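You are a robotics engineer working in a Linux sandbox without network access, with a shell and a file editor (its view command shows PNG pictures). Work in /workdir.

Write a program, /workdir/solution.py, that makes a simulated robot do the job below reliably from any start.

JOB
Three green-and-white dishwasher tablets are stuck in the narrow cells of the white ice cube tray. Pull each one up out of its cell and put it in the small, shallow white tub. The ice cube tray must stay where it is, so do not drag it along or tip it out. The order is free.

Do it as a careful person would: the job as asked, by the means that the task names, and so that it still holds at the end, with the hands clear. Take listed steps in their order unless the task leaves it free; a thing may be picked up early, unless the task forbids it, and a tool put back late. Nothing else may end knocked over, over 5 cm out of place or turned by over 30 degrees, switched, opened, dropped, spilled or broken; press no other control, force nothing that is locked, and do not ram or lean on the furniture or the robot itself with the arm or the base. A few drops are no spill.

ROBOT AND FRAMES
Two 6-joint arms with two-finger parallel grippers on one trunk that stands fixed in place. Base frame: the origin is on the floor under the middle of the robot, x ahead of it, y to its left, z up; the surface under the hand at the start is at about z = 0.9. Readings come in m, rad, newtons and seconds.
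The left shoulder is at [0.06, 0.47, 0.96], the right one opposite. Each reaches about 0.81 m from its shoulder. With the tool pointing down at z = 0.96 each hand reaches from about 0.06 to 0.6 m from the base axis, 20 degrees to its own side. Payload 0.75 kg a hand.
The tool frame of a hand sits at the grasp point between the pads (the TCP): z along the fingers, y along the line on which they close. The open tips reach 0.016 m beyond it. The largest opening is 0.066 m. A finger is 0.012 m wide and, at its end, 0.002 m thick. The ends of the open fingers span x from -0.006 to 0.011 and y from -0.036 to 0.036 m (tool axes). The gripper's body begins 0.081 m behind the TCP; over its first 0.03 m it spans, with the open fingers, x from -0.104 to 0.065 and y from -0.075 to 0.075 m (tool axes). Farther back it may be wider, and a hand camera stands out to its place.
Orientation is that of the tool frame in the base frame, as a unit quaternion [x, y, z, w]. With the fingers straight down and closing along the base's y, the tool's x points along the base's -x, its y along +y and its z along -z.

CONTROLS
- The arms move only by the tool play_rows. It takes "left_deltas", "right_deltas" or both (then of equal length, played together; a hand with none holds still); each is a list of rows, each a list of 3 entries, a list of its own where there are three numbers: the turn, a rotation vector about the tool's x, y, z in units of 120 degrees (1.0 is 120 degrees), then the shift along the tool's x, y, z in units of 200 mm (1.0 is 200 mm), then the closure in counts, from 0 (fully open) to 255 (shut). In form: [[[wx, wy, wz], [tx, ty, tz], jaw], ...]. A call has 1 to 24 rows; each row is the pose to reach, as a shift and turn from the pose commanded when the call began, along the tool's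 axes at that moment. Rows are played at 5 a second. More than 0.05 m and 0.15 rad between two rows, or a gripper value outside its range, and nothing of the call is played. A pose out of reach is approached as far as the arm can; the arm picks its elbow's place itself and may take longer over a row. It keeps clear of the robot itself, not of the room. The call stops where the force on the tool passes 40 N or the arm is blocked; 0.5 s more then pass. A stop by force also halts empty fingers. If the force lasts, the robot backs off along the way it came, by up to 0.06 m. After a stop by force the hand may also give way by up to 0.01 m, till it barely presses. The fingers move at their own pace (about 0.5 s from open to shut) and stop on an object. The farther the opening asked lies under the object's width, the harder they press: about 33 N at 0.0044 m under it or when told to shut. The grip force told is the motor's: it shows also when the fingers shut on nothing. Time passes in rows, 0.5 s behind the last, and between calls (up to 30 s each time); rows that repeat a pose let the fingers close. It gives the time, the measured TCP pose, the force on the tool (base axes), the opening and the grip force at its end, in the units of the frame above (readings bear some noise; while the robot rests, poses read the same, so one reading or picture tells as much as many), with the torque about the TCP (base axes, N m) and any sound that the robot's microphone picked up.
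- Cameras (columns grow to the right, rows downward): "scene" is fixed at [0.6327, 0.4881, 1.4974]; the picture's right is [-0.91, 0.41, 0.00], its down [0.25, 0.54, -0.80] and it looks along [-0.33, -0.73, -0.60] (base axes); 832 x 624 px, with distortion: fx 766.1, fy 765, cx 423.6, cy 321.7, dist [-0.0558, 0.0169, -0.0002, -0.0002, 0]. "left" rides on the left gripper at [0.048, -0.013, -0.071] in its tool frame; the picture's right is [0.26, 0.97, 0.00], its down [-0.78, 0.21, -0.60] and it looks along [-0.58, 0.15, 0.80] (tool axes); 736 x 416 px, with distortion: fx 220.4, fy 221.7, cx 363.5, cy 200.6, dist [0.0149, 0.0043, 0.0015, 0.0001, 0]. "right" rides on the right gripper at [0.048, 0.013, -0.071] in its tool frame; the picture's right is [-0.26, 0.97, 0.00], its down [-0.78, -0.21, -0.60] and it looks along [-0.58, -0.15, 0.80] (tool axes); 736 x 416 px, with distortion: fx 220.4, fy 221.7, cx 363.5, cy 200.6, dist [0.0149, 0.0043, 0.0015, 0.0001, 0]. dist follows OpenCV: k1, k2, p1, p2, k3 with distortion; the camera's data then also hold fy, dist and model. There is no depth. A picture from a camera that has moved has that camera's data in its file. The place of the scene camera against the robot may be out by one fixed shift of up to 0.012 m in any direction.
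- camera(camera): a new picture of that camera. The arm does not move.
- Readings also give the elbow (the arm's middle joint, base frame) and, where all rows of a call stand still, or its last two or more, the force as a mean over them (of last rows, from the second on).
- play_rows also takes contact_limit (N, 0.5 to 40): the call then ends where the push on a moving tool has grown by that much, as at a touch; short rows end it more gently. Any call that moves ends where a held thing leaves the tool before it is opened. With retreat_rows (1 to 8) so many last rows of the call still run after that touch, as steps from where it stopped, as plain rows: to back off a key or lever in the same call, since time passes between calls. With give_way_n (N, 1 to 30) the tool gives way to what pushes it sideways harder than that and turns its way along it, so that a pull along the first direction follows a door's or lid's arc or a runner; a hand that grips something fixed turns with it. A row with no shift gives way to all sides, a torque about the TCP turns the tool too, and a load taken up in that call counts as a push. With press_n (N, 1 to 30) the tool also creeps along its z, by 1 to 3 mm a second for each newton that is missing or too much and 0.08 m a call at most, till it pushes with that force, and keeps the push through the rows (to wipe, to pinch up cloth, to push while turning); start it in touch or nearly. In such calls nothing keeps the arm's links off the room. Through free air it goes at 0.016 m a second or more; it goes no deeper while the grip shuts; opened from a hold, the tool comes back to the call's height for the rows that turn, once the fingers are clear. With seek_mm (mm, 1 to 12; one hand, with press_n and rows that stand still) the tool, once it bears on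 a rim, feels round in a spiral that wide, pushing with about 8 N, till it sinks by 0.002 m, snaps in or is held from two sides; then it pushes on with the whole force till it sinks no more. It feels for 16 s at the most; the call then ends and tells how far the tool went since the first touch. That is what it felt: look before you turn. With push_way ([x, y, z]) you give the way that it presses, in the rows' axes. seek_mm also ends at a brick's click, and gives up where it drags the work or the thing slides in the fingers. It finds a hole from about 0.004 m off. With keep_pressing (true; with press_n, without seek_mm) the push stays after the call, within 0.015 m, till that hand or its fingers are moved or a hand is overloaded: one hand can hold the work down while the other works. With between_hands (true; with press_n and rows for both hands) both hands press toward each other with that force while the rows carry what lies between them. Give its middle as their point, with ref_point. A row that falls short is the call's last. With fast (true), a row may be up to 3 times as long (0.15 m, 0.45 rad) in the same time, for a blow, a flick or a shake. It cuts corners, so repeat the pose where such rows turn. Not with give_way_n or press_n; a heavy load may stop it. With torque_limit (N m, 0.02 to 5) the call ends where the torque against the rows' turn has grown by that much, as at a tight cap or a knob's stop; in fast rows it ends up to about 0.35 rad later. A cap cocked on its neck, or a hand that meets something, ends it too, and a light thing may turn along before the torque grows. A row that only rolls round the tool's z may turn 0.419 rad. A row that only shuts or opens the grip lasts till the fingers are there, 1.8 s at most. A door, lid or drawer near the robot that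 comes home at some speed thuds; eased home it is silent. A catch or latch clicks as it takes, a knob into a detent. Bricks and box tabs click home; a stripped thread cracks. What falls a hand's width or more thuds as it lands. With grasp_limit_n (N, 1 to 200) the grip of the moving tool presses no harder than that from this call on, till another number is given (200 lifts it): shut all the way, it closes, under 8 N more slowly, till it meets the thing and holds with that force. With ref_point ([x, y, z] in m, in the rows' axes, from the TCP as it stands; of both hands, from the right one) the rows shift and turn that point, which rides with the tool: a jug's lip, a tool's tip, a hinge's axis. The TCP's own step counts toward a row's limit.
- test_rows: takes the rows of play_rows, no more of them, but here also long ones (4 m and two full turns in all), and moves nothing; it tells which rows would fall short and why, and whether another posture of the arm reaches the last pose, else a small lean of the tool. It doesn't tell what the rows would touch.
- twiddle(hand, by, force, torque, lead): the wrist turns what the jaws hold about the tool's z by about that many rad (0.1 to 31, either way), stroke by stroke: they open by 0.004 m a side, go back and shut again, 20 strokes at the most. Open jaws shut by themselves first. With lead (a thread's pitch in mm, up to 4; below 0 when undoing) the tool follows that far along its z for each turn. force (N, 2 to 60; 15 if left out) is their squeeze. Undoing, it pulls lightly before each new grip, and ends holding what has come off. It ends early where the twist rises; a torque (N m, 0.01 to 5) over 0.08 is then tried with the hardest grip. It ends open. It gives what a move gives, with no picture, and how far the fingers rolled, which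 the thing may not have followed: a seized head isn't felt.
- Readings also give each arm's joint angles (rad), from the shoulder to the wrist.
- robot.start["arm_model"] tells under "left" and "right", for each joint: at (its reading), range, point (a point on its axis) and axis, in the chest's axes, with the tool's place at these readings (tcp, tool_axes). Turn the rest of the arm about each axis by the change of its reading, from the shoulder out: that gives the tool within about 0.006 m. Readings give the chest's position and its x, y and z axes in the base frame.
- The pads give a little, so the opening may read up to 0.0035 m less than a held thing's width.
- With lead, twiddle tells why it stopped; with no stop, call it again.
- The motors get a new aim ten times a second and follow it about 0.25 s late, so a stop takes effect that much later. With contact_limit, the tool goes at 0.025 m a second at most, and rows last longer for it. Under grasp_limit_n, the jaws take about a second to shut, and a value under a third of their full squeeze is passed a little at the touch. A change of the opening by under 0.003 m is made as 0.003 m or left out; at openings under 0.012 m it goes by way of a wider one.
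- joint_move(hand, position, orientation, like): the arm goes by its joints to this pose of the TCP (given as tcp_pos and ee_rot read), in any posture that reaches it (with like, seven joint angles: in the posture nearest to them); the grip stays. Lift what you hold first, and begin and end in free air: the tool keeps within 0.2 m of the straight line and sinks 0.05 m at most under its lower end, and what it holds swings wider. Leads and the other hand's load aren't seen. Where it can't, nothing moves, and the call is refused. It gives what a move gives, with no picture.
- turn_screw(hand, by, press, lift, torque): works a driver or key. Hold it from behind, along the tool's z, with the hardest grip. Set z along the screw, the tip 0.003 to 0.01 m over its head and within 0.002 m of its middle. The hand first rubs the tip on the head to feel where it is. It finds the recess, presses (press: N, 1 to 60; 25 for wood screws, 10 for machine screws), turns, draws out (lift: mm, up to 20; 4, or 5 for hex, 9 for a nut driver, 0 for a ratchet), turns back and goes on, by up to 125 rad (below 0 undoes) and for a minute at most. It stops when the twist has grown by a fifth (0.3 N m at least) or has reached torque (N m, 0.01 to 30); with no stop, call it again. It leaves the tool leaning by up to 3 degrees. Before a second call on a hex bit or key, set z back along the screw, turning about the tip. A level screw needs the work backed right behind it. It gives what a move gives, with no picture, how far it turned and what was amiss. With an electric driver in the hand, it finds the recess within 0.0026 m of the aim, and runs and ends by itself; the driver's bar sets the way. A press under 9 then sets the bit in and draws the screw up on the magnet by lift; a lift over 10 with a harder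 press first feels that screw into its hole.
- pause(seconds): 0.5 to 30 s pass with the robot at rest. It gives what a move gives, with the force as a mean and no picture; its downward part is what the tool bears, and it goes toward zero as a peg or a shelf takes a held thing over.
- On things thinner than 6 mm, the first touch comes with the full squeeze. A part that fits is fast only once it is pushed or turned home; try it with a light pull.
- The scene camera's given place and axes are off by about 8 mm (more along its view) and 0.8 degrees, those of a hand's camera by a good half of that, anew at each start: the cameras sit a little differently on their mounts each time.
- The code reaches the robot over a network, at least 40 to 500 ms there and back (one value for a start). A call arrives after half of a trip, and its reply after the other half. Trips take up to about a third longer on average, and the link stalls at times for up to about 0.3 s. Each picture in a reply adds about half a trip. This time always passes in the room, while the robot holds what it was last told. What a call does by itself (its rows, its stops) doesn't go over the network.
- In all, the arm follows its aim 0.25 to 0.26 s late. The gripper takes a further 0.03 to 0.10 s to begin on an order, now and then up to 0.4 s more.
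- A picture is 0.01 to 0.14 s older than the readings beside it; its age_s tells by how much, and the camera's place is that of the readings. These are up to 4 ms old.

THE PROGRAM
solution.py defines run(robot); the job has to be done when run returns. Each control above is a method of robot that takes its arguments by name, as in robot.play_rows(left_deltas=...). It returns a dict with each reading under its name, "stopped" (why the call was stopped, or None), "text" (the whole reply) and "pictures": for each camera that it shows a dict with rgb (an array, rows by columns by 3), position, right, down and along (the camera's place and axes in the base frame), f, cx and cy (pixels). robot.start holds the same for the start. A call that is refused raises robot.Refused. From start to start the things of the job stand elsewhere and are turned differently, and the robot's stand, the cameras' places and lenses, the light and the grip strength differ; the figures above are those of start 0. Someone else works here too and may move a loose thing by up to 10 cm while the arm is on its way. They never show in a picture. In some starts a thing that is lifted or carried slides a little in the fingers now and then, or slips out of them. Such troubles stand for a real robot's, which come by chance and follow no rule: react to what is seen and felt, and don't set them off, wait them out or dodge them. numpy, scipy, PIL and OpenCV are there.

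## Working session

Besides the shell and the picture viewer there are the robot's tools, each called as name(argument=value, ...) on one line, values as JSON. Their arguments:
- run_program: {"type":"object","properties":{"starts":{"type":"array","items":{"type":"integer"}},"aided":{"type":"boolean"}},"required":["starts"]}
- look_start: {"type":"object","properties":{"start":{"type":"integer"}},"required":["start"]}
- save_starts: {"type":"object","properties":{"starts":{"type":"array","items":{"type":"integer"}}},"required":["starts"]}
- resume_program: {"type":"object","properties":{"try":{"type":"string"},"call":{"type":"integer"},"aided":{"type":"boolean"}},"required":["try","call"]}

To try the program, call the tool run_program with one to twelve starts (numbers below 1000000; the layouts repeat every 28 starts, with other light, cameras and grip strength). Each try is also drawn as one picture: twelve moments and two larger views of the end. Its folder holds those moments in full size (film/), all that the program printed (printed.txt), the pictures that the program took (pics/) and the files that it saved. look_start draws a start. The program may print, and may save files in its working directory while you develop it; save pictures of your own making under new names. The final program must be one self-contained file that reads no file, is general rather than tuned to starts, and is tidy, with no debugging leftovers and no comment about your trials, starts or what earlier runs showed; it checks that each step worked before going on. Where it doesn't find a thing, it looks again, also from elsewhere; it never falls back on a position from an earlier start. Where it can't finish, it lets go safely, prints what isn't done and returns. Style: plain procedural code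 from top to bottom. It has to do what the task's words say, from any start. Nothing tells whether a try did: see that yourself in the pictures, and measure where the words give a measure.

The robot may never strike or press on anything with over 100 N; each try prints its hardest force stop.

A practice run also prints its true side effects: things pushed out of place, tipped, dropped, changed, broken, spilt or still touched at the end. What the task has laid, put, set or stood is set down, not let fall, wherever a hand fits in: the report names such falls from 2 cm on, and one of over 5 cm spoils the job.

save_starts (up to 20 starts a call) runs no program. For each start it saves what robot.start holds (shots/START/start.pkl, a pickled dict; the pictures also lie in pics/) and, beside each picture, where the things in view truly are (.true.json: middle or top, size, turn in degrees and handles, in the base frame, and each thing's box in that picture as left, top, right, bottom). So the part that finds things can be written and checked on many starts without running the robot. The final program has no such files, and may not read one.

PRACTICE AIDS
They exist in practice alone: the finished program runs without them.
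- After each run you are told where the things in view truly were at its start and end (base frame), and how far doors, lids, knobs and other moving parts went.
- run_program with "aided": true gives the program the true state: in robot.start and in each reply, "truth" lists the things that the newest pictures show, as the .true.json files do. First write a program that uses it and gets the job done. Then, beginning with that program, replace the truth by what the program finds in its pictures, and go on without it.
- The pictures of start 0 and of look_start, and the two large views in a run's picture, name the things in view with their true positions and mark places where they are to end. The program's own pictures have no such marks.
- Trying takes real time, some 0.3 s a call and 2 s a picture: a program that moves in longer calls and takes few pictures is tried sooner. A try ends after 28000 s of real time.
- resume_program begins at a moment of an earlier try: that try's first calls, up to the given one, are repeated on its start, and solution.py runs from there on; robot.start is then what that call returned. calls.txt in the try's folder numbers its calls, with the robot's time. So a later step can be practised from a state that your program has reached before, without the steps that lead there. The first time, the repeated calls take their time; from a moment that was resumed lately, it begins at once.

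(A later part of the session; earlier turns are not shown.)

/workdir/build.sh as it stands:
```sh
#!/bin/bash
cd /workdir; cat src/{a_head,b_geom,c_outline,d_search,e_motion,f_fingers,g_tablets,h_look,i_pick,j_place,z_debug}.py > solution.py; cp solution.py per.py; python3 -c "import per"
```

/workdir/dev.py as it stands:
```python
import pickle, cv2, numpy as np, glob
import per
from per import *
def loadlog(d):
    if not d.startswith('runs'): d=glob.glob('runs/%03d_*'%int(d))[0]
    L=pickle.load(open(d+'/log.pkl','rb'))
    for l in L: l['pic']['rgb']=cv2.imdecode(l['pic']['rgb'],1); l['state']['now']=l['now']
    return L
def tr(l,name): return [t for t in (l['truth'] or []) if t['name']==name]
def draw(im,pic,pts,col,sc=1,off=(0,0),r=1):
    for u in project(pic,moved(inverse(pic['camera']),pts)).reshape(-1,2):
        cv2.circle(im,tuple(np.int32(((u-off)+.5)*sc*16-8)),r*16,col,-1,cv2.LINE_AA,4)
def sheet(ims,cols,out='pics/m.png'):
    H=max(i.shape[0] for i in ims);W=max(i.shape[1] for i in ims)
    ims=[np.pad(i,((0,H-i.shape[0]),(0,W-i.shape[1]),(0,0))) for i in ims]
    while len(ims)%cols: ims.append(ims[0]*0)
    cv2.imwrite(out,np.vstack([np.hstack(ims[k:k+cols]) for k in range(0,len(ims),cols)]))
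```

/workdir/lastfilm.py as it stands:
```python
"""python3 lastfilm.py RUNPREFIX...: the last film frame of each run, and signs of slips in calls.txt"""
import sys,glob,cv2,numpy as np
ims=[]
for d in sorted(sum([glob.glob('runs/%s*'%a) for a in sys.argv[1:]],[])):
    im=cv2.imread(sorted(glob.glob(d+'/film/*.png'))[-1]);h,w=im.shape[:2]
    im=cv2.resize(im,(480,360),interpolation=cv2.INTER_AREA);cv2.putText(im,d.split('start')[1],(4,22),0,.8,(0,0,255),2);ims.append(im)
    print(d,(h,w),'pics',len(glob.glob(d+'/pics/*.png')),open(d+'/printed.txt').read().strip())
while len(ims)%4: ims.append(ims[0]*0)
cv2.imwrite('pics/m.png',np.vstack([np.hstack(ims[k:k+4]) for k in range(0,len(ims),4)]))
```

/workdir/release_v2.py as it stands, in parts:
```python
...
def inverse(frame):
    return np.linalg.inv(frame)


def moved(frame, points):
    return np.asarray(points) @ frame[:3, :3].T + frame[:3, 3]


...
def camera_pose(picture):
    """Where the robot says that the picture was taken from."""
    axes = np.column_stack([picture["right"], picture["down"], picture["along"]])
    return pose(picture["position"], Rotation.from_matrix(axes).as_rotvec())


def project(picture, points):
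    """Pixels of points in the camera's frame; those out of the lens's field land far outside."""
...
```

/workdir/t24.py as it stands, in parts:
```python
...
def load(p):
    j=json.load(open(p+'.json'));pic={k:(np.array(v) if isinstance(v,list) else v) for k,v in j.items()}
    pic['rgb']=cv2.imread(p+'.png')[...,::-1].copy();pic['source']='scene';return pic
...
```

```bash
cd /workdir && for s in 028_start1050 028_start1051 029_start1061; do echo $s; grep -v "play_rows$\|camera$" runs/$s/calls.txt | head; ls runs/$s/pics/*.png | xargs -n1 basename | sed 's/.png//' | tr '\n' ' '; echo; done; python3 lastfilm.py 027 028 029 | awk '{$2=$3="";print}' | cut -c6- | awk '{print $1,$3,$4}' | tr '\n' ';'; python3 - <<'E'
import cv2
im=cv2.imread('/workdir/pics/m.png');cv2.imwrite('/workdir/pics/m.png',cv2.resize(im,None,fx=.8,fy=.8,interpolation=cv2.INTER_AREA))
E
```

```text
028_start1050
000_left 000_right 000_scene 004_scene 006_right 009_right 011_right 022_right 029_right 034_right 044_right 055_scene 056_right 058_scene 059_right 078_scene 094_right 097_scene 099_right 102_right 113_right 121_right 131_right 143_scene 144_right 146_scene 147_right 163_scene 178_right 181_scene 183_right 185_right 195_right 201_right 212_right 224_scene 225_right 227_scene 228_right 243_scene 257_right 259_scene 
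028_start1051
000_left 000_right 000_scene 004_scene 006_right 009_right 016_right 027_right 036_right 047_right 058_scene 059_right 061_scene 062_right 088_scene 103_right 106_scene 108_left 111_left 113_left 121_left 128_left 137_left 146_scene 147_left 149_scene 150_left 165_scene 179_left 182_scene 184_right 193_right 204_right 211_right 222_right 234_scene 235_right 237_scene 238_right 262_scene 278_right 280_scene 
029_start1061
000_left 000_right 000_scene 004_scene 006_right 009_right 016_right 029_right 039_right 051_right 061_scene 062_right 064_scene 065_right 094_scene 115_right 118_scene 120_right 123_right 132_right 138_right 143_right 152_right 162_scene 163_right 165_scene 166_right 184_scene 200_right 203_scene 205_left 207_left 213_left 224_left 231_left 241_left 252_scene 253_left 255_scene 256_left 281_scene 282_left 284_scene 285_left 315_scene 327_left 330_scene 
027_start1036 42 All;027_start1037 42 All;027_start1038 49 All;027_start1039 42 All;027_start1040 41 All;027_start1041 41 All;027_start1042 41 All;027_start1043 43 All;027_start1044 42 All;027_start1045 42 All;027_start1046 50 All;027_start1063 42 All;028_start1047 42 All;028_start1048 42 All;028_start1049 41 All;028_start1050 42 All;028_start1051 42 All;028_start1052 42 All;028_start1053 43 All;028_start1054 44 All;029_start1055 42 All;029_start1056 42 All;029_start1057 41 All;029_start1058 44 All;029_start1059 45 All;029_start1060 46 All;029_start1061 47 All;029_start1062 41 All;
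```

View /workdir/pics/m.png

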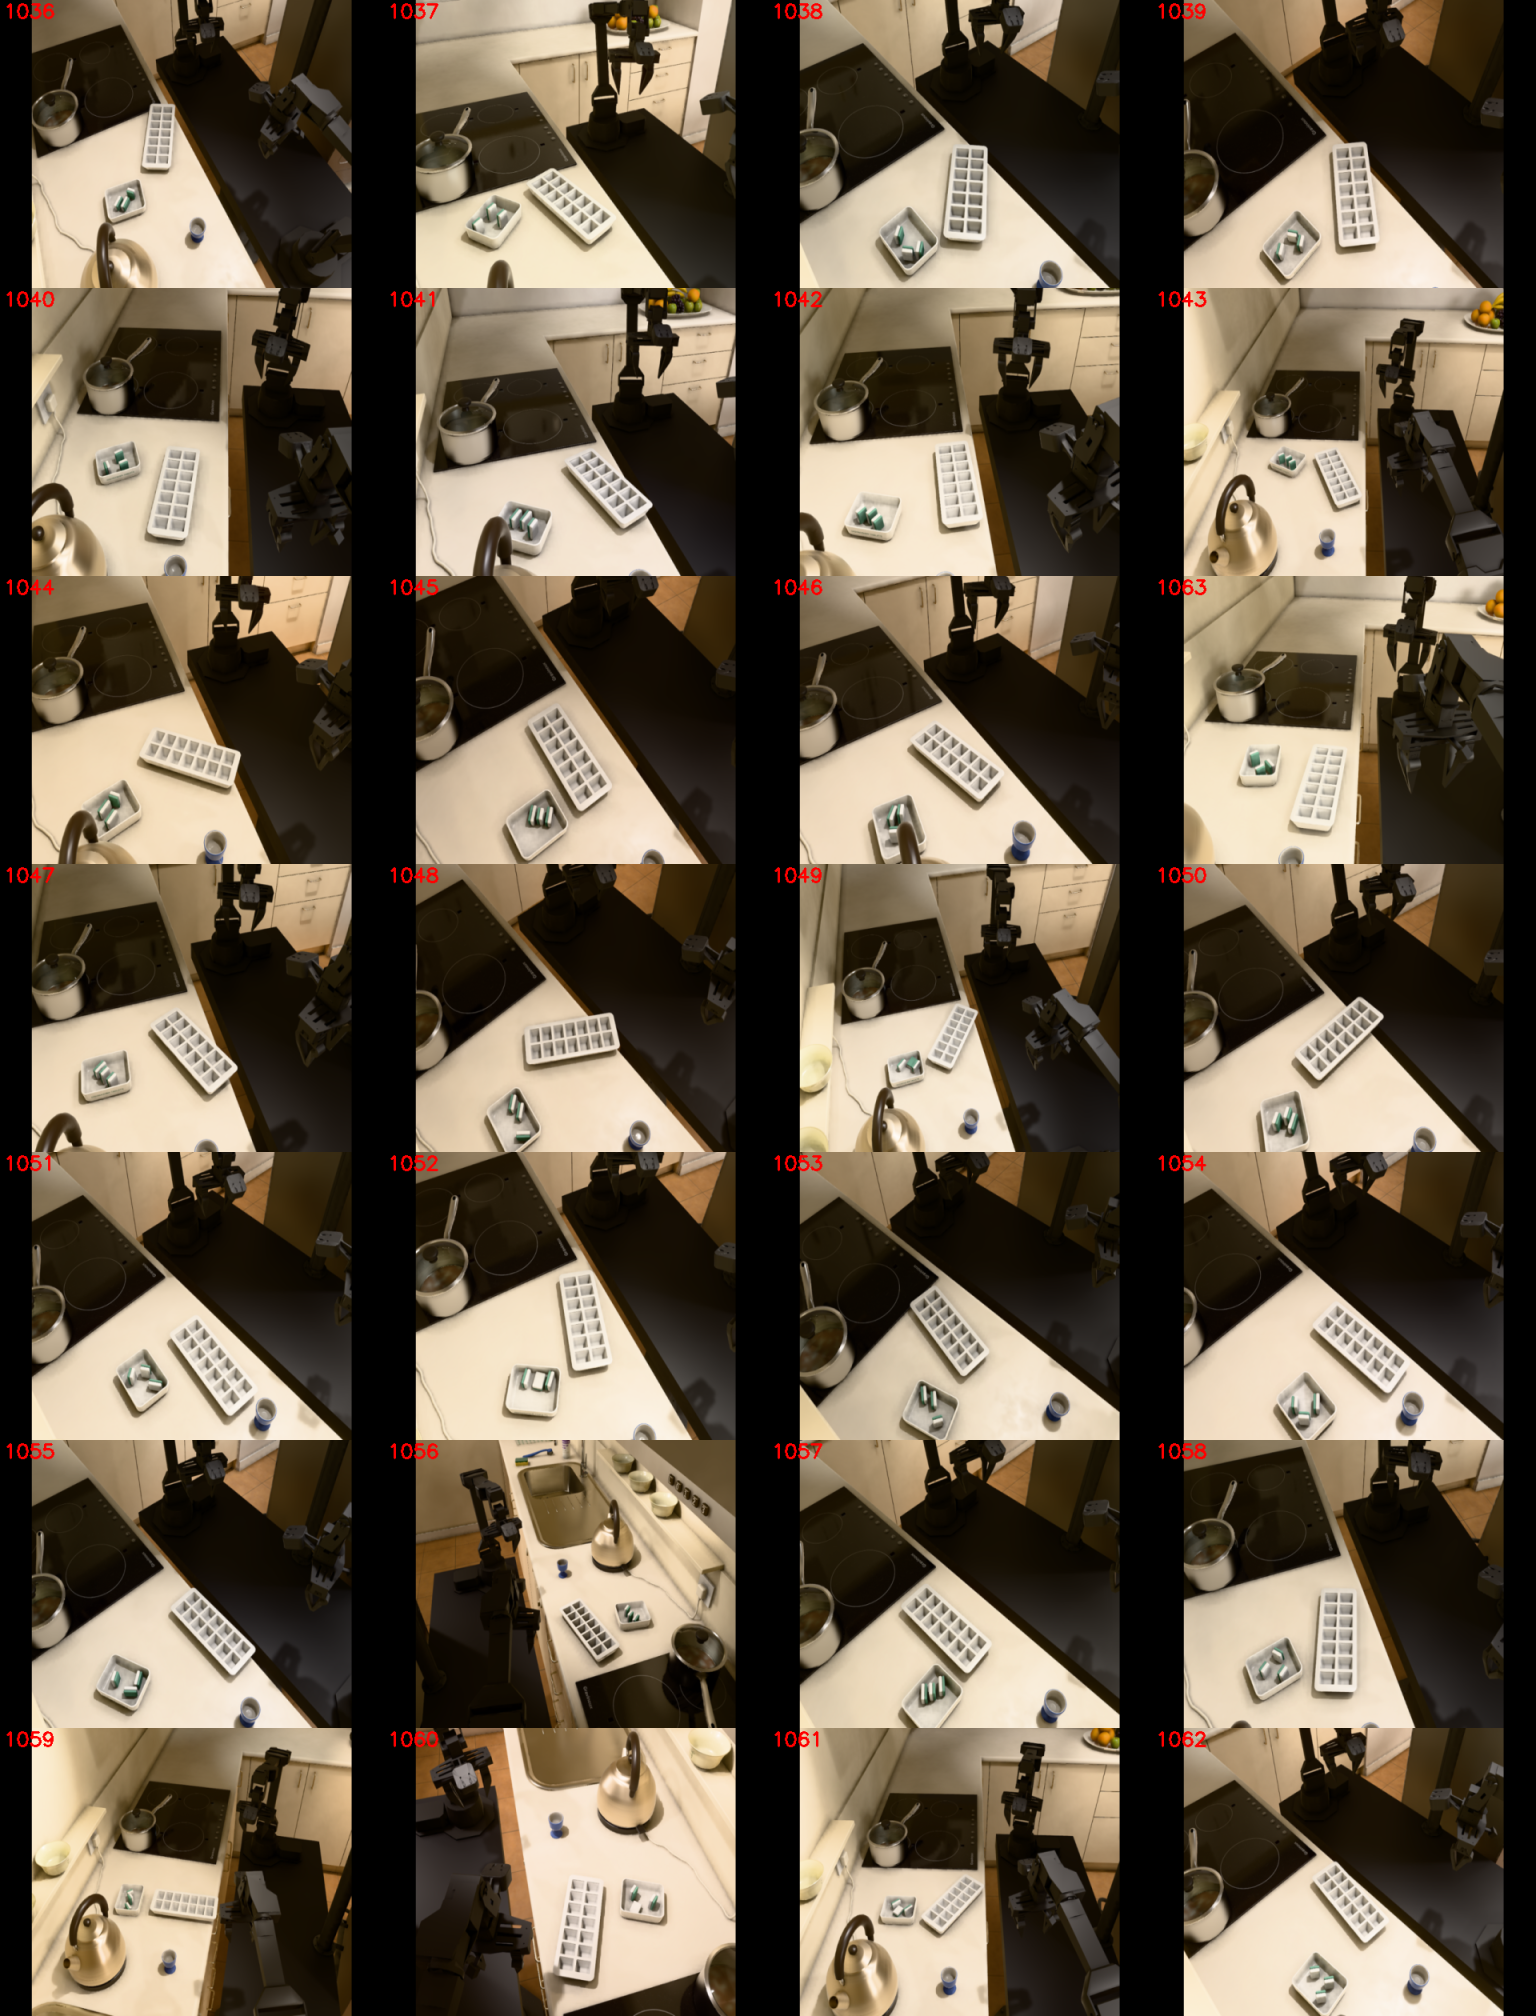

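```bash
cd /workdir && python3 - <<'E'
import cv2,numpy as np,json
import release_v2 as S, t24
d='runs/029_start1061/pics/'
names=['094_scene','184_scene','203_scene','255_scene','281_scene','284_scene','315_scene','330_scene','253_left','256_left','285_left','327_left']
ims=[]
for n in names:
    pic=t24.load(d+n);im=pic['rgb'][...,::-1].copy()
    u=S.project(pic,S.moved(S.inverse(S.camera_pose(pic)),np.array([[0.582,-0.023,0.94]])))[0]
    h=60 if 'scene' in n else 130
    im=cv2.getRectSubPix(im,(2*h,2*h),(float(u[0]),float(u[1])))
    im=cv2.resize(im,(400,400),interpolation=cv2.INTER_CUBIC)
    cv2.putText(im,n,(4,22),0,.8,(0,0,255),2);ims.append(im)
cv2.imwrite('pics/m.png',np.vstack([np.hstack(ims[k:k+4]) for k in range(0,12,4)]))
E
```

```text
(no output)
```

View /workdir/pics/m.png

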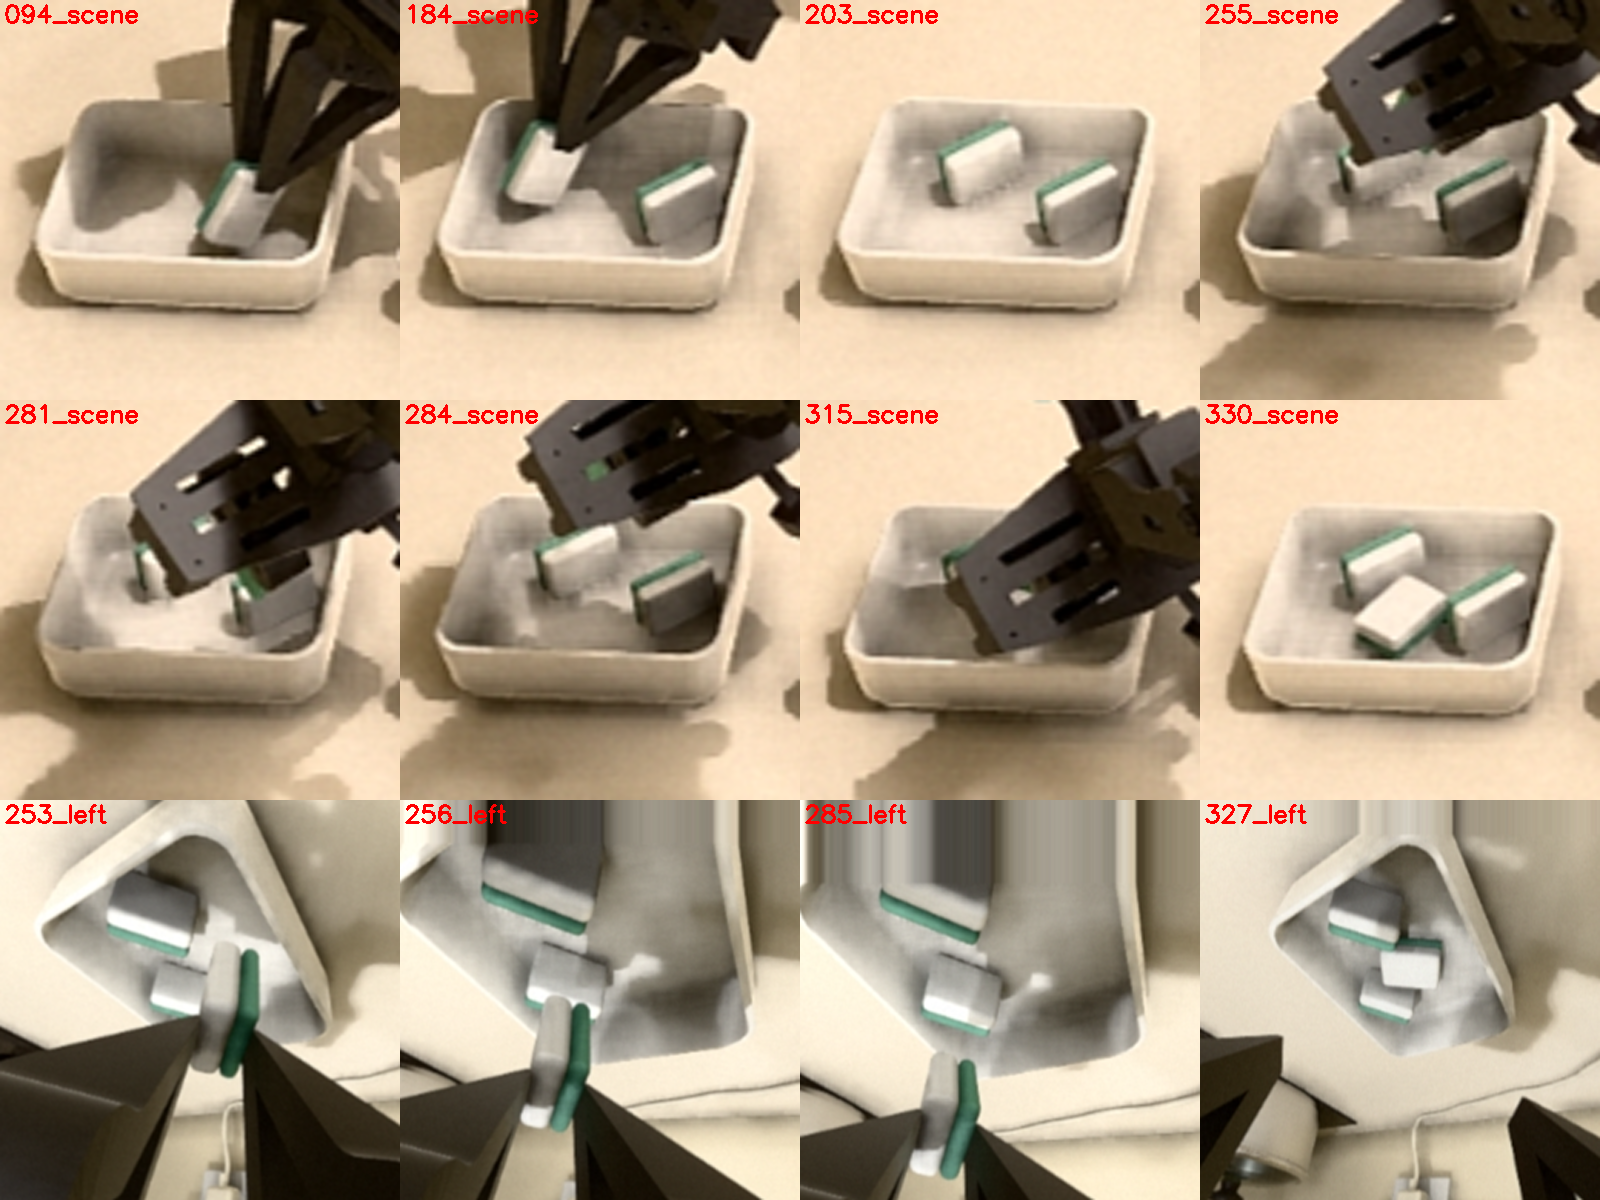

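```bash
cd /workdir
./build.sh && md5sum solution.py && head -20 notes.py calls.py | cut -c1-220
```

```text
c88e016970399d0c9aa7932558443799  solution.py
==> notes.py <==
"""compact notes: python3 nt.py run [from to]"""
import sys,re
d=sys.argv[1];a,b=(int(sys.argv[2]),int(sys.argv[3])) if len(sys.argv)>3 else (0,999)
out=[];cur=None;kind=None
for l in open('runs/%s/notes.txt'%d):
    m=re.match(r'\[(-?\d+)\]\s+(.*)',l)
    if not m: print(l.rstrip());continue
    i=int(m[1]);t=re.sub(r'\s+',' ',m[2]).replace('[ ','[').replace(' ]',']').replace('np.float64','')
    if not a<=i<=b: continue
    if i!=cur: out.append('\n[%d]'%i);cur=i;kind=None
    if t.startswith('creep'):
        v=[float(x) for x in t.split('[')[1].split(']')[0].split()]
        if '-v' in sys.argv: out.append(('~ ' if kind!='c' else '')+'%.0f/%.0f/%.0f'%tuple(v))
        else: out.append(('~z ' if kind!='c' else '')+'%.0f'%v[2])
        kind='c'
    elif t.startswith('locate'):
        w=t.split();out.append('%s:%s:%.2f'%(w[1],w[2][0],float(w[4])));kind='l'
    else: out.append('| '+t[:90]);kind='t'
print(' '.join(out))

==> calls.py <==
"""python3 calls.py run fromLog toLog: true tip after each call"""
from dev import *
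import sys
d='runs/'+sys.argv[1];a,b=int(sys.argv[2]),int(sys.argv[3]);L=loadlog(d);C=pickle.load(open(d+'/calls.pkl','rb'))
for n,i,k,o in C:
    if a<=i<=b:
        h='left' if 'left_deltas' in k else 'right';st=dict(L[min(i,len(L)-1)]['state'],now=o);f=true_pose(st,h);rows=k[h+'_deltas']
        print(n,i,h[0],len(rows),'tip',1000*tip_of(f),'lean %.0f'%np.degrees(np.arccos(-f[2,2])),'ask %.0f'%(200*length(np.array(rows[-1][1]))),'F',np.round(o[h+'_wrist_force']),'q',np.round(np.array(o[h+'_joint angles']
for i in range(a,min(b+1,len(L))):
    print(i,L[i]['tag'],'err',1000*L[i]['state']['error'][h][:3],np.degrees(L[i]['state']['error'][h][3:]),['%d/%d/%d'%tuple(np.round(np.array(t['centre'])*1000)) for t in tr(L[i],'dishwasher tablet')])
```

run_program(starts=[1061,1050,1051], aided=true)

```text
start 1061: the program ran to its end; ended at 365 s after 283 calls; force stops 0; side effects: none; picture: runs/030_start1061/film.png
truly, at the start (base frame, m): dishwasher tablet middle [0.404, 0.015, 0.922], turned -153.0 degrees; tablet tub middle [0.582, -0.023, 0.917], turned -1.0 degrees; dishwasher tablet middle [0.362, -0.041, 0.922], turned -153.0 degrees; dishwasher tablet middle [0.319, -0.098, 0.922], turned -156.0 degrees; ice cube tray middle [0.373, -0.056, 0.916], turned -127.0 degrees; egg cup middle [0.37, 0.25, 0.931], turned -90.0 degrees; hob power key middle [0.304, -0.42, 0.906], slid to -0.0 (shut 0.0, open 0.002); hob minus key middle [0.304, -0.46, 0.906], slid to -0.0 (shut 0.0, open 0.002); hob plus key middle [0.304, -0.5, 0.906], slid to -0.0 (shut 0.0, open 0.002); kettle lid middle [0.628, 0.284, 1.078], turned -104.0 degrees; kettle switch middle [0.64, 0.166, 0.938], turned to -0.0 degrees (shut 0.0, open 14.0); kettle middle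 [0.63, 0.294, 1.039], turned -104.0 degrees; saucepan lid middle [0.685, -0.335, 1.021], turned -115.0 degrees; hob one zone key middle [0.304, -0.56, 0.906], slid to -0.0 (shut 0.0, open 0.002); saucepan middle [0.65, -0.41, 0.955], turned -115.0 degrees; top narrow drawer middle [0.487, -0.034, 0.739], slid to 0.0 (shut 0.0, open 0.4)
truly, at the end (base frame, m): dishwasher tablet middle [0.581, 0.001, 0.917], turned 134.0 degrees; tablet tub middle [0.583, -0.024, 0.917], turned -1.0 degrees; dishwasher tablet middle [0.55, -0.026, 0.917], turned -141.0 degrees; dishwasher tablet middle [0.594, -0.05, 0.917], turned -138.0 degrees; ice cube tray middle [0.372, -0.057, 0.916], turned -126.0 degrees; egg cup middle [0.37, 0.25, 0.931], turned -90.0 degrees; hob power key middle [0.304, -0.42, 0.906], slid to -0.0 (shut 0.0, open 0.002); hob minus key middle [0.304, -0.46, 0.906], slid to -0.0 (shut 0.0, open 0.002); hob plus key middle [0.304, -0.5, 0.906], slid to -0.0 (shut 0.0, open 0.002); cream dishwasher programme dial middle [0.257, 0.305, 0.739], turned to 90.0 degrees (shut 0.0, open 135.0); hob one zone key middle [0.304, -0.56, 0.906], slid to -0.0 (shut 0.0, open 0.002)
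truly, parts that move: hob power key slides from 0 (shut) to 2 (open) mm: -0 at the start, -0 to -0 on the way, -0 at the end; hob minus key slides from 0 (shut) to 2 (open) mm: -0 at the start, -0 to -0 on the way, -0 at the end; hob plus key slides from 0 (shut) to 2 (open) mm: -0 at the start, -0 to -0 on the way, -0 at the end; kettle switch turns from 0 (shut) to 14 (open) degrees: -0 at the start, -0 to -0 on the way, -0 at the end; hob one zone key slides from 0 (shut) to 2 (open) mm: -0 at the start, -0 to -0 on the way, -0 at the end; top narrow drawer slides from 0 (shut) to 400 (open) mm: 0 at the start, 0 to 0 on the way, 0 at the end; cream dishwasher programme dial turns from 0 (shut) to 135 (open) degrees: 90 at the start, 90 to 90 on the way, 90 at the end; second narrow drawer slides from 0 (shut) to 400 (open) mm: 0 at the start, 0 to 0 on the way, 0 at the end
All three tablets are in the tub.
pics 45 attempts 3 stops 0 cpu 29

start 1050: the program ran to its end; ended at 223 s after 225 calls; force stops 0; side effects: none; picture: runs/030_start1050/film.png
truly, at the start (base frame, m): dishwasher tablet middle [0.276, -0.156, 0.922], turned -13.0 degrees; tablet tub middle [0.59, -0.039, 0.917], turned 69.0 degrees; dishwasher tablet middle [0.344, -0.15, 0.922], turned -5.0 degrees; dishwasher tablet middle [0.414, -0.141, 0.922], turned -5.0 degrees; ice cube tray middle [0.347, -0.131, 0.916], turned 7.0 degrees; egg cup middle [0.37, 0.2, 0.931], turned -90.0 degrees; hob power key middle [0.304, -0.47, 0.906], slid to -0.0 (shut 0.0, open 0.002); hob minus key middle [0.304, -0.51, 0.906], slid to -0.0 (shut 0.0, open 0.002); hob plus key middle [0.304, -0.55, 0.906], slid to -0.0 (shut 0.0, open 0.002); hob one zone key middle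 [0.304, -0.61, 0.906], slid to -0.0 (shut 0.0, open 0.002); kettle lid middle [0.628, 0.234, 1.078], turned -104.0 degrees; kettle switch middle [0.64, 0.116, 0.938], turned to -0.0 degrees (shut 0.0, open 14.0); saucepan lid middle [0.685, -0.385, 1.021], turned -115.0 degrees; kettle middle [0.63, 0.244, 1.039], turned -104.0 degrees; hob two zone key middle [0.304, -0.65, 0.906], slid to -0.0 (shut 0.0, open 0.002); saucepan middle [0.65, -0.46, 0.955], turned -115.0 degrees
truly, at the end (base frame, m): dishwasher tablet middle [0.579, -0.046, 0.922], turned -60.0 degrees; tablet tub middle [0.59, -0.039, 0.917], turned 69.0 degrees; dishwasher tablet middle [0.571, -0.028, 0.917], turned -141.0 degrees; dishwasher tablet middle [0.604, -0.056, 0.922], turned -59.0 degrees; ice cube tray middle [0.35, -0.132, 0.916], turned 7.0 degrees; egg cup middle [0.37, 0.2, 0.931], turned -90.0 degrees; hob power key middle [0.304, -0.47, 0.906], slid to -0.0 (shut 0.0, open 0.002); cream dishwasher programme dial middle [0.257, 0.255, 0.739], turned to 90.0 degrees (shut 0.0, open 135.0); hob minus key middle [0.304, -0.51, 0.906], slid to -0.0 (shut 0.0, open 0.002); hob plus key middle [0.304, -0.55, 0.906], slid to -0.0 (shut 0.0, open 0.002)
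truly, parts that move: hob power key slides from 0 (shut) to 2 (open) mm: -0 at the start, -0 to -0 on the way, -0 at the end; hob minus key slides from 0 (shut) to 2 (open) mm: -0 at the start, -0 to -0 on the way, -0 at the end; hob plus key slides from 0 (shut) to 2 (open) mm: -0 at the start, -0 to -0 on the way, -0 at the end; hob one zone key slides from 0 (shut) to 2 (open) mm: -0 at the start, -0 to -0 on the way, -0 at the end; kettle switch turns from 0 (shut) to 14 (open) degrees: -0 at the start, -0 to -0 on the way, -0 at the end; hob two zone key slides from 0 (shut) to 2 (open) mm: -0 at the start, -0 to -0 on the way, -0 at the end; cream dishwasher programme dial turns from 0 (shut) to 135 (open) degrees: 90 at the start, 90 to 90 on the way, 90 at the end; top narrow drawer slides from 0 (shut) to 400 (open) mm: 0 at the start, 0 to 0 on the way, 0 at the end
All three tablets are in the tub.
pics 38 attempts 3 stops 0 cpu 24

start 1051: the program ran to its end; ended at 239 s after 253 calls; force stops 0; side effects: none; picture: runs/030_start1051/film.png
truly, at the start (base frame, m): dishwasher tablet middle [0.384, -0.062, 0.922], turned 59.0 degrees; tablet tub middle [0.539, -0.079, 0.917], turned 86.0 degrees; dishwasher tablet middle [0.39, 0.008, 0.922], turned 58.0 degrees; dishwasher tablet middle [0.397, 0.078, 0.922], turned 56.0 degrees; ice cube tray middle [0.373, 0.015, 0.916], turned 85.0 degrees; egg cup middle [0.37, 0.2, 0.931], turned -90.0 degrees; kettle lid middle [0.628, 0.234, 1.078], turned -104.0 degrees; kettle middle [0.63, 0.244, 1.039], turned -104.0 degrees; hob power key middle [0.304, -0.47, 0.906], slid to -0.0 (shut 0.0, open 0.002); cream dishwasher programme dial middle [0.257, 0.255, 0.739], turned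 to 90.0 degrees (shut 0.0, open 135.0); kettle switch middle [0.64, 0.116, 0.938], turned to -0.0 degrees (shut 0.0, open 14.0); hob minus key middle [0.304, -0.51, 0.906], slid to -0.0 (shut 0.0, open 0.002); kettle base middle [0.628, 0.234, 0.911], turned -104.0 degrees; cream dishwasher start button middle [0.263, 0.361, 0.741], slid to -0.0 (shut 0.0, open 0.002)
truly, at the end (base frame, m): dishwasher tablet middle [0.557, -0.103, 0.922], turned 133.0 degrees; tablet tub middle [0.539, -0.079, 0.917], turned 86.0 degrees; dishwasher tablet middle [0.521, -0.086, 0.922], turned 42.0 degrees; dishwasher tablet middle [0.524, -0.046, 0.917], turned 127.0 degrees; ice cube tray middle [0.372, 0.014, 0.916], turned 85.0 degrees; egg cup middle [0.37, 0.2, 0.931], turned -90.0 degrees; hob power key middle [0.304, -0.47, 0.906], slid to -0.0 (shut 0.0, open 0.002); cream dishwasher programme dial middle [0.257, 0.255, 0.739], turned to 90.0 degrees (shut 0.0, open 135.0); hob minus key middle [0.304, -0.51, 0.906], slid to -0.0 (shut 0.0, open 0.002); hob plus key middle [0.304, -0.55, 0.906], slid to -0.0 (shut 0.0, open 0.002)
truly, parts that move: hob power key slides from 0 (shut) to 2 (open) mm: -0 at the start, -0 to -0 on the way, -0 at the end; cream dishwasher programme dial turns from 0 (shut) to 135 (open) degrees: 90 at the start, 90 to 90 on the way, 90 at the end; kettle switch turns from 0 (shut) to 14 (open) degrees: -0 at the start, -0 to -0 on the way, -0 at the end; hob minus key slides from 0 (shut) to 2 (open) mm: -0 at the start, -0 to -0 on the way, -0 at the end; cream dishwasher start button slides from 0 (shut) to 2 (open) mm: -0 at the start, -0 to -0 on the way, -0 at the end; hob plus key slides from 0 (shut) to 2 (open) mm: -0 at the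 start, -0 to -0 on the way, -0 at the end; top narrow drawer slides from 0 (shut) to 400 (open) mm: 0 at the start, 0 to 0 on the way, 0 at the end; second narrow drawer slides from 0 (shut) to 400 (open) mm: 0 at the start, 0 to 0 on the way, 0 at the end
All three tablets are in the tub.
pics 41 attempts 3 stops 0 cpu 28
```

```bash
cd /workdir && cp release_v2.py solution.py && md5sum solution.py && for s in 1061 1050 1051; do echo == $s; grep -n -B2 -A2 "STOPPED\|TEXT" runs/030_start$s/notes.txt | cut -c1-200; done; echo; tail -14 runs/030_start1061/notes.txt | cut -c1-220
```

```text
bd6e7fbca8d13580d8695bc1fdeb66d7  solution.py
== 1061
== 1050
== 1051

[42]    creep [ -0.9   0.8 -12. ] [-17.1, 15.6, -4.4] [0.799, 0.906]
[42]    creep [ 0.3 -0.3 -5.7] [-19.6, 17.9, -5.5] [0.799, 0.887]
[42]    creep [-0.2 -0.  -6.1] [-10.3, 9.0, -3.9] [0.799, 0.887]
[42]    creep [-0.2 -0.2 -3.1] [-17.5, 16.1, -5.0] [0.799, 0.874]
[42]    creep [-0.  -0.6  4.8] [-20.7, 19.1, -4.9] [0.799, 0.846]
[42]    slack 0
[42]    slack 0
[42]    slack -14
[42]    slack -11
[43] locate tub left 0 0.884
[43] counted 3 3
[44] locate tray scene 0.05 1.11
[44] locate tub scene 0.05 0.892
[44] survey scene [True, True] 0 3
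```

```bash
cd /workdir && python3 notes.py 030_start1061 33 44 | cut -c1-700; python3 calls.py 030_start1061 38 42 | cut -c1-150 | tail -62
```

```text
[33] | lift [-1.3 -1.1 15.4] 0.854 [-0. 0.2 -0.1] ~z -16 -13 -10 -6 -6 -4 -2 1 
[34] tub:s:0.55 tub:s:0.56 tub:s:0.56 
[35] tub:l:0.55 tub:l:0.57 tub:l:0.57 | release 36 [7. 10.9 -2.8 8.6] 
[36] tub:s:0.64 tub:s:0.64 tub:s:0.64 
[37] tub:l:0.47 tub:l:0.64 tub:l:0.64 | line [-1.5 -2.2 42.] 1.15 ~z 10 8 7 6 1 -0 32 26 26 22 19 19 19 19 19 19 19 19 | slack 1 | slack 3 | slack 1 | slack -4 | slack -7 
[38] tub:s:0.57 tub:s:0.57 tub:s:0.57 
[39] tub:l:0.69 tub:l:0.69 tub:l:0.69 | release 45 [7. 13.2 -4.6 9.4] 
[40] tub:s:0.62 tub:s:0.62 tub:s:0.62 
[41] tub:l:0.57 tub:l:0.61 tub:l:0.61 | line [-0.9 2.8 64.8] 3.23 ~z 33 30 26 26 21 18 17 12 11 6 2 2 -1 31 27 27 22 14 14 10 8 7 4 3 0 
[42] tub:s:0.53 tub:s:0.53 tub:s:0.53 | still None ~z -12 -13 -12 -6 -6 -3 5 | slack 0 | slack 0 | slack -14 | slack -11 
[43] tub:l:0.88 | counted 3 3 
[44] tray:s:1.11 tub:s:0.89 | survey scene [True, True] 0 3
215 38 l 1 tip [541.8  -8.5 983.5] lean 37 ask 3 F [-16.  17.  -4.] q [791. 796. 688. 991.] w14.2 span 587 
216 38 l 1 tip [543.   -9.4 982.1] lean 37 ask 3 F [ 7. -9.  7.] q [791. 798. 693. 977.] w14.2 span 587 
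217 38 l 1 tip [543.9  -8.1 980.7] lean 37 ask 3 F [-4.  3.  1.] q [791. 798. 696. 976.] w14.2 span 587 
218 38 l 1 tip [543.6  -7.5 976.2] lean 37 ask 3 F [ 8. -8.  6.] q [791. 798. 709. 969.] w14.2 span 586 
219 38 l 1 tip [544.3  -7.3 974.6] lean 37 ask 1 F [ 8. -8.  6.] q [789. 798. 714. 963.] w14.2 span 586 
220 38 l 1 tip [543.7  -6.9 968.7] lean 37 ask 3 F [ 10. -11.   6.] q [789. 798. 731. 951.] w14.2 span 584 
221 38 l 1 tip [544.5  -7.3 968.7] lean 37 ask 3 F [ 9. -9.  7.] q [789. 798. 731. 946.] w14.2 span 584 
222 38 l 1 tip [544.6  -7.2 965.3] lean 37 ask 3 F [ 9. -8.  7.] q [789. 798. 744. 935.] w14.2 span 583 
223 38 l 1 tip [544.9  -7.6 962.2] lean 37 ask 3 F [ 3. -2.  5.] q [789. 798. 756. 920.] w14.2 span 582 
224 38 l 1 tip [544.9  -7.4 962.2] lean 37 ask 3 F [ 20. -21.  12.] q [787. 794. 763. 915.] w14.2 span 581 
225 38 l 1 tip [544.7  -7.2 962.2] lean 37 ask 3 F [ 3. -3.  7.] q [787. 792. 768. 909.] w14.2 span 581 
226 38 l 1 tip [544.8  -7.2 962.2] lean 37 ask 3 F [ 20. -20.  14.] q [787. 791. 773. 904.] w14.2 span 581 
227 38 l 1 tip [544.7  -7.  962. ] lean 38 ask 3 F [ 19. -18.  16.] q [787. 784. 787. 892.] w14.2 span 579 
228 38 l 1 tip [544.7  -7.  962. ] lean 38 ask 3 F [ 18. -19.  15.] q [787. 780. 794. 883.] w14.2 span 579 
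229 38 l 1 tip [544.7  -7.1 961.9] lean 38 ask 3 F [ 18. -17.  17.] q [787. 777. 803. 873.] w14.2 span 578 
230 38 l 1 tip [544.7  -7.1 961.8] lean 38 ask 3 F [ 11. -11.  13.] q [787. 773. 812. 866.] w14.2 span 577 
231 38 l 4 tip [542.2  -3.5 969.8] lean 36 ask 30 F [-24.  25.  -7.] q [787. 799. 714. 988.] w14.2 span 585 
232 38 l 3 tip [541.8  -3.4 991.3] lean 36 ask 22 F [-24.  25. -10.] q [ 787.  812.  618. 1072.] w14.2 span 592 
233 38 l 1 tip [542.   -3.4 996.2] lean 36 ask 10 F [-20.  21.  -9.] q [ 787.  813.  600. 1082.] w14.2 span 593 
234 38 l 1 tip [542.8  -3.6 997. ] lean 36 ask 10 F [ 12. -11.   3.] q [ 789.  815.  599. 1080.] w14.2 span 593 
235 38 l 1 tip [ 542.    -3.6 1001.5] lean 36 ask 10 F [-9. 10. -9.] q [ 789.  813.  585. 1093.] w14.2 span 594 
236 38 l 1 tip [ 542.5   -4.4 1007.3] lean 37 ask 10 F [ 26. -25.   6.] q [ 789.  808.  581. 1087.] w14.2 span 594 
237 38 l 1 tip [ 542.6   -5.  1008.4] lean 37 ask 10 F [ 22. -23.   8.] q [ 789.  805.  588. 1080.] w14.2 span 594 
238 38 l 3 tip [533.2  21.9 982.3] lean 33 ask 35 F [ 24. -24.   5.] q [ 764.  712.  810. 1028.] w14.2 span 577 
241 40 l 5 tip [ 580.9   -5.8 1010.4] lean 47 ask 56 F [-2. -0.  4.] q [733. 789. 702. 806.] w14.2 span 586 
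244 42 l 1 tip [ 586.6   -1.3 1004. ] lean 48 ask 3 F [10. -9.  7.] q [733. 791. 712. 791.] w14.2 span 585 
245 42 l 1 tip [ 585.9   -0.6 1000.7] lean 48 ask 3 F [-22.  20.  -6.] q [733. 791. 717. 796.] w14.2 span 585 
246 42 l 1 tip [ 586.2   -0.7 1000.7] lean 48 ask 3 F [-2.  2.  4.] q [733. 791. 717. 794.] w14.2 span 585 
247 42 l 1 tip [586.   -2.  995.1] lean 48 ask 3 F [10. -8.  7.] q [733. 792. 737. 771.] w14.2 span 584 
248 42 l 1 tip [584.9  -1.  992.1] lean 47 ask 3 F [-24.  22.  -8.] q [733. 792. 740. 778.] w14.2 span 584 
249 42 l 1 tip [584.5  -2.  990.9] lean 47 ask 3 F [-13.  12.  -2.] q [735. 796. 737. 780.] w14.2 span 584 
250 42 l 1 tip [585.9  -4.  986.5] lean 48 ask 3 F [11. -8.  6.] q [737. 796. 757. 744.] w14.2 span 582 
251 42 l 1 tip [585.   -4.3 985. ] lean 48 ask 3 F [ 5. -4.  4.] q [738. 796. 759. 745.] w14.2 span 582 
252 42 l 1 tip [584.1  -3.7 980.8] lean 47 ask 3 F [10. -8.  6.] q [738. 798. 768. 745.] w14.2 span 581 
253 42 l 1 tip [583.6  -3.1 976.2] lean 47 ask 3 F [ 10. -10.   6.] q [738. 798. 782. 737.] w14.2 span 580 
254 42 l 1 tip [583.4  -3.1 975.7] lean 47 ask 2 F [-2.  4.  2.] q [738. 798. 782. 735.] w14.2 span 580 
255 42 l 1 tip [583.8  -4.2 973.3] lean 48 ask 2 F [  9. -10.   6.] q [738. 798. 794. 717.] w14.2 span 579 
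256 42 l 1 tip [583.7  -4.3 969.4] lean 48 ask 3 F [ 10. -10.   6.] q [738. 798. 806. 705.] w14.2 span 578 
257 42 l 1 tip [584.   -4.4 969.3] lean 48 ask 3 F [ 1. -2.  4.] q [738. 798. 808. 702.] w14.2 span 578 
258 42 l 1 tip [583.8  -4.1 964.2] lean 48 ask 3 F [ 9. -9.  6.] q [738. 798. 822. 688.] w14.2 span 576 
259 42 l 1 tip [583.3  -3.3 956.6] lean 47 ask 3 F [ 13. -11.   5.] q [738. 798. 846. 665.] w14.2 span 574 
260 42 l 1 tip [584.9  -4.2 956.7] lean 48 ask 3 F [ 11. -12.   5.] q [738. 798. 852. 648.] w14.2 span 573 
261 42 l 1 tip [584.6  -3.5 952.3] lean 48 ask 3 F [ 12. -11.   4.] q [738. 798. 866. 635.] w14.2 span 572 
262 42 l 1 tip [584.3  -3.4 949.8] lean 48 ask 3 F [ 11. -10.   6.] q [738. 798. 874. 627.] w14.2 span 571 
263 42 l 1 tip [584.4  -3.6 949.3] lean 48 ask 3 F [ 5. -6.  6.] q [738. 798. 876. 621.] w14.2 span 571 
264 42 l 1 tip [584.7  -3.6 946.8] lean 48 ask 3 F [10. -9.  5.] q [738. 799. 887. 611.] w14.2 span 570 
265 42 l 1 tip [584.6  -3.6 945.6] lean 48 ask 3 F [ 1. -2.  3.] q [738. 799. 890. 606.] w14.2 span 570 
266 42 l 1 tip [584.5  -3.9 942.7] lean 48 ask 3 F [ 9. -8.  5.] q [738. 799. 901. 592.] w14.2 span 569 
38 sight_tub err [-6.   7.4 -0.9] [0.5 1.3 0. ] ['542/16/971', '550/-26/917', '594/-50/917']
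39 sight_tub err [-6.   7.4 -0.9] [0.5 1.3 0. ] ['542/16/972', '550/-26/917', '594/-50/917']
40 sight_tub err [-8.4  5.1  0.5] [0.6 1.7 0. ] ['596/-11/999', '550/-26/917', '594/-50/917']
41 sight_tub err [-8.4  5.1  0.5] [0.6 1.7 0. ] ['596/-11/999', '550/-26/917', '594/-50/917']
42 lower_into_tub err [-3.8  9.8 -2.8] [0.1 0.2 0. ] ['595/-14/932', '550/-26/917', '594/-50/917']
```

```bash
cd /workdir && md5sum solution.py release_v2.py && grep -nE "open\(|pickle|truth|note\(|dbg|import " solution.py
```

```text
bd6e7fbca8d13580d8695bc1fdeb66d7  solution.py
bd6e7fbca8d13580d8695bc1fdeb66d7  release_v2.py
7:import cv2
8:import numpy as np
9:from scipy.spatial.transform import Rotation
```

run_program(starts=[1089,1078])

```text
start 1089: the program ran to its end; ended at 324 s after 300 calls; force stops 1, the hardest at 40 N; side effects: none; picture: runs/031_start1089/film.png
truly, at the start (base frame, m): dishwasher tablet middle [0.404, 0.015, 0.922], turned -153.0 degrees; tablet tub middle [0.582, -0.023, 0.917], turned -1.0 degrees; dishwasher tablet middle [0.362, -0.041, 0.922], turned -153.0 degrees; dishwasher tablet middle [0.319, -0.098, 0.922], turned -156.0 degrees; ice cube tray middle [0.373, -0.056, 0.916], turned -127.0 degrees; egg cup middle [0.37, 0.25, 0.931], turned -90.0 degrees; hob power key middle [0.304, -0.42, 0.906], slid to -0.0 (shut 0.0, open 0.002); hob minus key middle [0.304, -0.46, 0.906], slid to -0.0 (shut 0.0, open 0.002); kettle lid middle [0.628, 0.284, 1.078], turned -104.0 degrees; kettle switch middle [0.64, 0.166, 0.938], turned to -0.0 degrees (shut 0.0, open 14.0); kettle middle [0.631, 0.294, 1.039], turned -104.0 degrees; hob plus key middle [0.304, -0.5, 0.906], slid to -0.0 (shut 0.0, open 0.002); cream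 dishwasher programme dial middle [0.257, 0.305, 0.739], turned to 90.0 degrees (shut 0.0, open 135.0)
truly, at the end (base frame, m): dishwasher tablet middle [0.611, -0.029, 0.922], turned -104.0 degrees; tablet tub middle [0.576, -0.029, 0.917], turned -4.0 degrees; dishwasher tablet middle [0.588, -0.057, 0.917], turned -143.0 degrees; dishwasher tablet middle [0.558, -0.016, 0.922], turned 123.0 degrees; ice cube tray middle [0.371, -0.059, 0.916], turned -127.0 degrees; egg cup middle [0.37, 0.25, 0.931], turned -90.0 degrees; hob power key middle [0.304, -0.42, 0.906], slid to -0.0 (shut 0.0, open 0.002); hob minus key middle [0.304, -0.46, 0.906], slid to -0.0 (shut 0.0, open 0.002); hob plus key middle [0.304, -0.5, 0.906], slid to -0.0 (shut 0.0, open 0.002); cream dishwasher programme dial middle [0.257, 0.305, 0.739], turned to 90.0 degrees (shut 0.0, open 135.0); hob one zone key middle [0.304, -0.56, 0.906], slid to -0.0 (shut 0.0, open 0.002)
truly, parts that move: hob power key slides from 0 (shut) to 2 (open) mm: -0 at the start, -0 to -0 on the way, -0 at the end; hob minus key slides from 0 (shut) to 2 (open) mm: -0 at the start, -0 to -0 on the way, -0 at the end; kettle switch turns from 0 (shut) to 14 (open) degrees: -0 at the start, -0 to -0 on the way, -0 at the end; hob plus key slides from 0 (shut) to 2 (open) mm: -0 at the start, -0 to -0 on the way, -0 at the end; cream dishwasher programme dial turns from 0 (shut) to 135 (open) degrees: 90 at the start, 90 to 90 on the way, 90 at the end; hob one zone key slides from 0 (shut) to 2 (open) mm: -0 at the start, -0 to -0 on the way, -0 at the end; top narrow drawer slides from 0 (shut) to 400 (open) mm: 0 at the start, 0 to 0 on the way, 0 at the end; second narrow drawer slides from 0 (shut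) to 400 (open) mm: 0 at the start, 0 to 0 on the way, 0 at the end
All three tablets are in the tub.

start 1078: the program ran to its end; ended at 212 s after 233 calls; force stops 0; side effects: none; picture: runs/031_start1078/film.png
truly, at the start (base frame, m): dishwasher tablet middle [0.276, -0.156, 0.922], turned -13.0 degrees; tablet tub middle [0.59, -0.039, 0.917], turned 69.0 degrees; dishwasher tablet middle [0.344, -0.15, 0.922], turned -5.0 degrees; dishwasher tablet middle [0.414, -0.141, 0.922], turned -5.0 degrees; ice cube tray middle [0.347, -0.131, 0.916], turned 7.0 degrees; egg cup middle [0.37, 0.2, 0.931], turned -90.0 degrees; hob power key middle [0.304, -0.47, 0.906], slid to -0.0 (shut 0.0, open 0.002); hob minus key middle [0.304, -0.51, 0.906], slid to -0.0 (shut 0.0, open 0.002); kettle lid middle [0.628, 0.234, 1.078], turned -104.0 degrees; kettle switch middle [0.64, 0.116, 0.938], turned to -0.0 degrees (shut 0.0, open 14.0); hob plus key middle [0.304, -0.55, 0.906], slid to -0.0 (shut 0.0, open 0.002); kettle middle [0.631, 0.244, 1.039], turned -104.0 degrees; cream dishwasher programme dial middle [0.257, 0.255, 0.739], turned to 90.0 degrees (shut 0.0, open 135.0); kettle base middle [0.628, 0.234, 0.911], turned -104.0 degrees; top narrow drawer middle [0.487, -0.084, 0.739], slid to 0.0 (shut 0.0, open 0.4); saucepan lid middle [0.685, -0.385, 1.021], turned -115.0 degrees
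truly, at the end (base frame, m): dishwasher tablet middle [0.574, -0.049, 0.922], turned -47.0 degrees; tablet tub middle [0.59, -0.039, 0.917], turned 69.0 degrees; dishwasher tablet middle [0.598, -0.006, 0.922], turned -47.0 degrees; dishwasher tablet middle [0.607, -0.056, 0.922], turned -45.0 degrees; ice cube tray middle [0.348, -0.133, 0.916], turned 7.0 degrees; egg cup middle [0.37, 0.2, 0.931], turned -90.0 degrees; hob power key middle [0.304, -0.47, 0.906], slid to -0.0 (shut 0.0, open 0.002); cream dishwasher programme dial middle [0.257, 0.255, 0.739], turned to 90.0 degrees (shut 0.0, open 135.0); hob minus key middle [0.304, -0.51, 0.906], slid to -0.0 (shut 0.0, open 0.002); hob plus key middle [0.304, -0.55, 0.906], slid to -0.0 (shut 0.0, open 0.002)
truly, parts that move: hob power key slides from 0 (shut) to 2 (open) mm: -0 at the start, -0 to -0 on the way, -0 at the end; hob minus key slides from 0 (shut) to 2 (open) mm: -0 at the start, -0 to -0 on the way, -0 at the end; kettle switch turns from 0 (shut) to 14 (open) degrees: -0 at the start, -0 to -0 on the way, -0 at the end; hob plus key slides from 0 (shut) to 2 (open) mm: -0 at the start, -0 to -0 on the way, -0 at the end; cream dishwasher programme dial turns from 0 (shut) to 135 (open) degrees: 90 at the start, 90 to 90 on the way, 90 at the end; top narrow drawer slides from 0 (shut) to 400 (open) mm: 0 at the start, 0 to 0 on the way, 0 at the end; second narrow drawer slides from 0 (shut) to 400 (open) mm: 0 at the start, 0 to 0 on the way, 0 at the end
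All three tablets are in the tub.
```

```bash
cd /workdir && python3 lastfilm.py 031 && python3 -c "
import cv2;im=cv2.imread('pics/m.png');cv2.imwrite('pics/m.png',im[:,:960])" && md5sum solution.py
```

```text
runs/031_start1078 (400, 640) pics 41 All three tablets are in the tub.
runs/031_start1089 (400, 640) pics 51 All three tablets are in the tub.
bd6e7fbca8d13580d8695bc1fdeb66d7  solution.py
```

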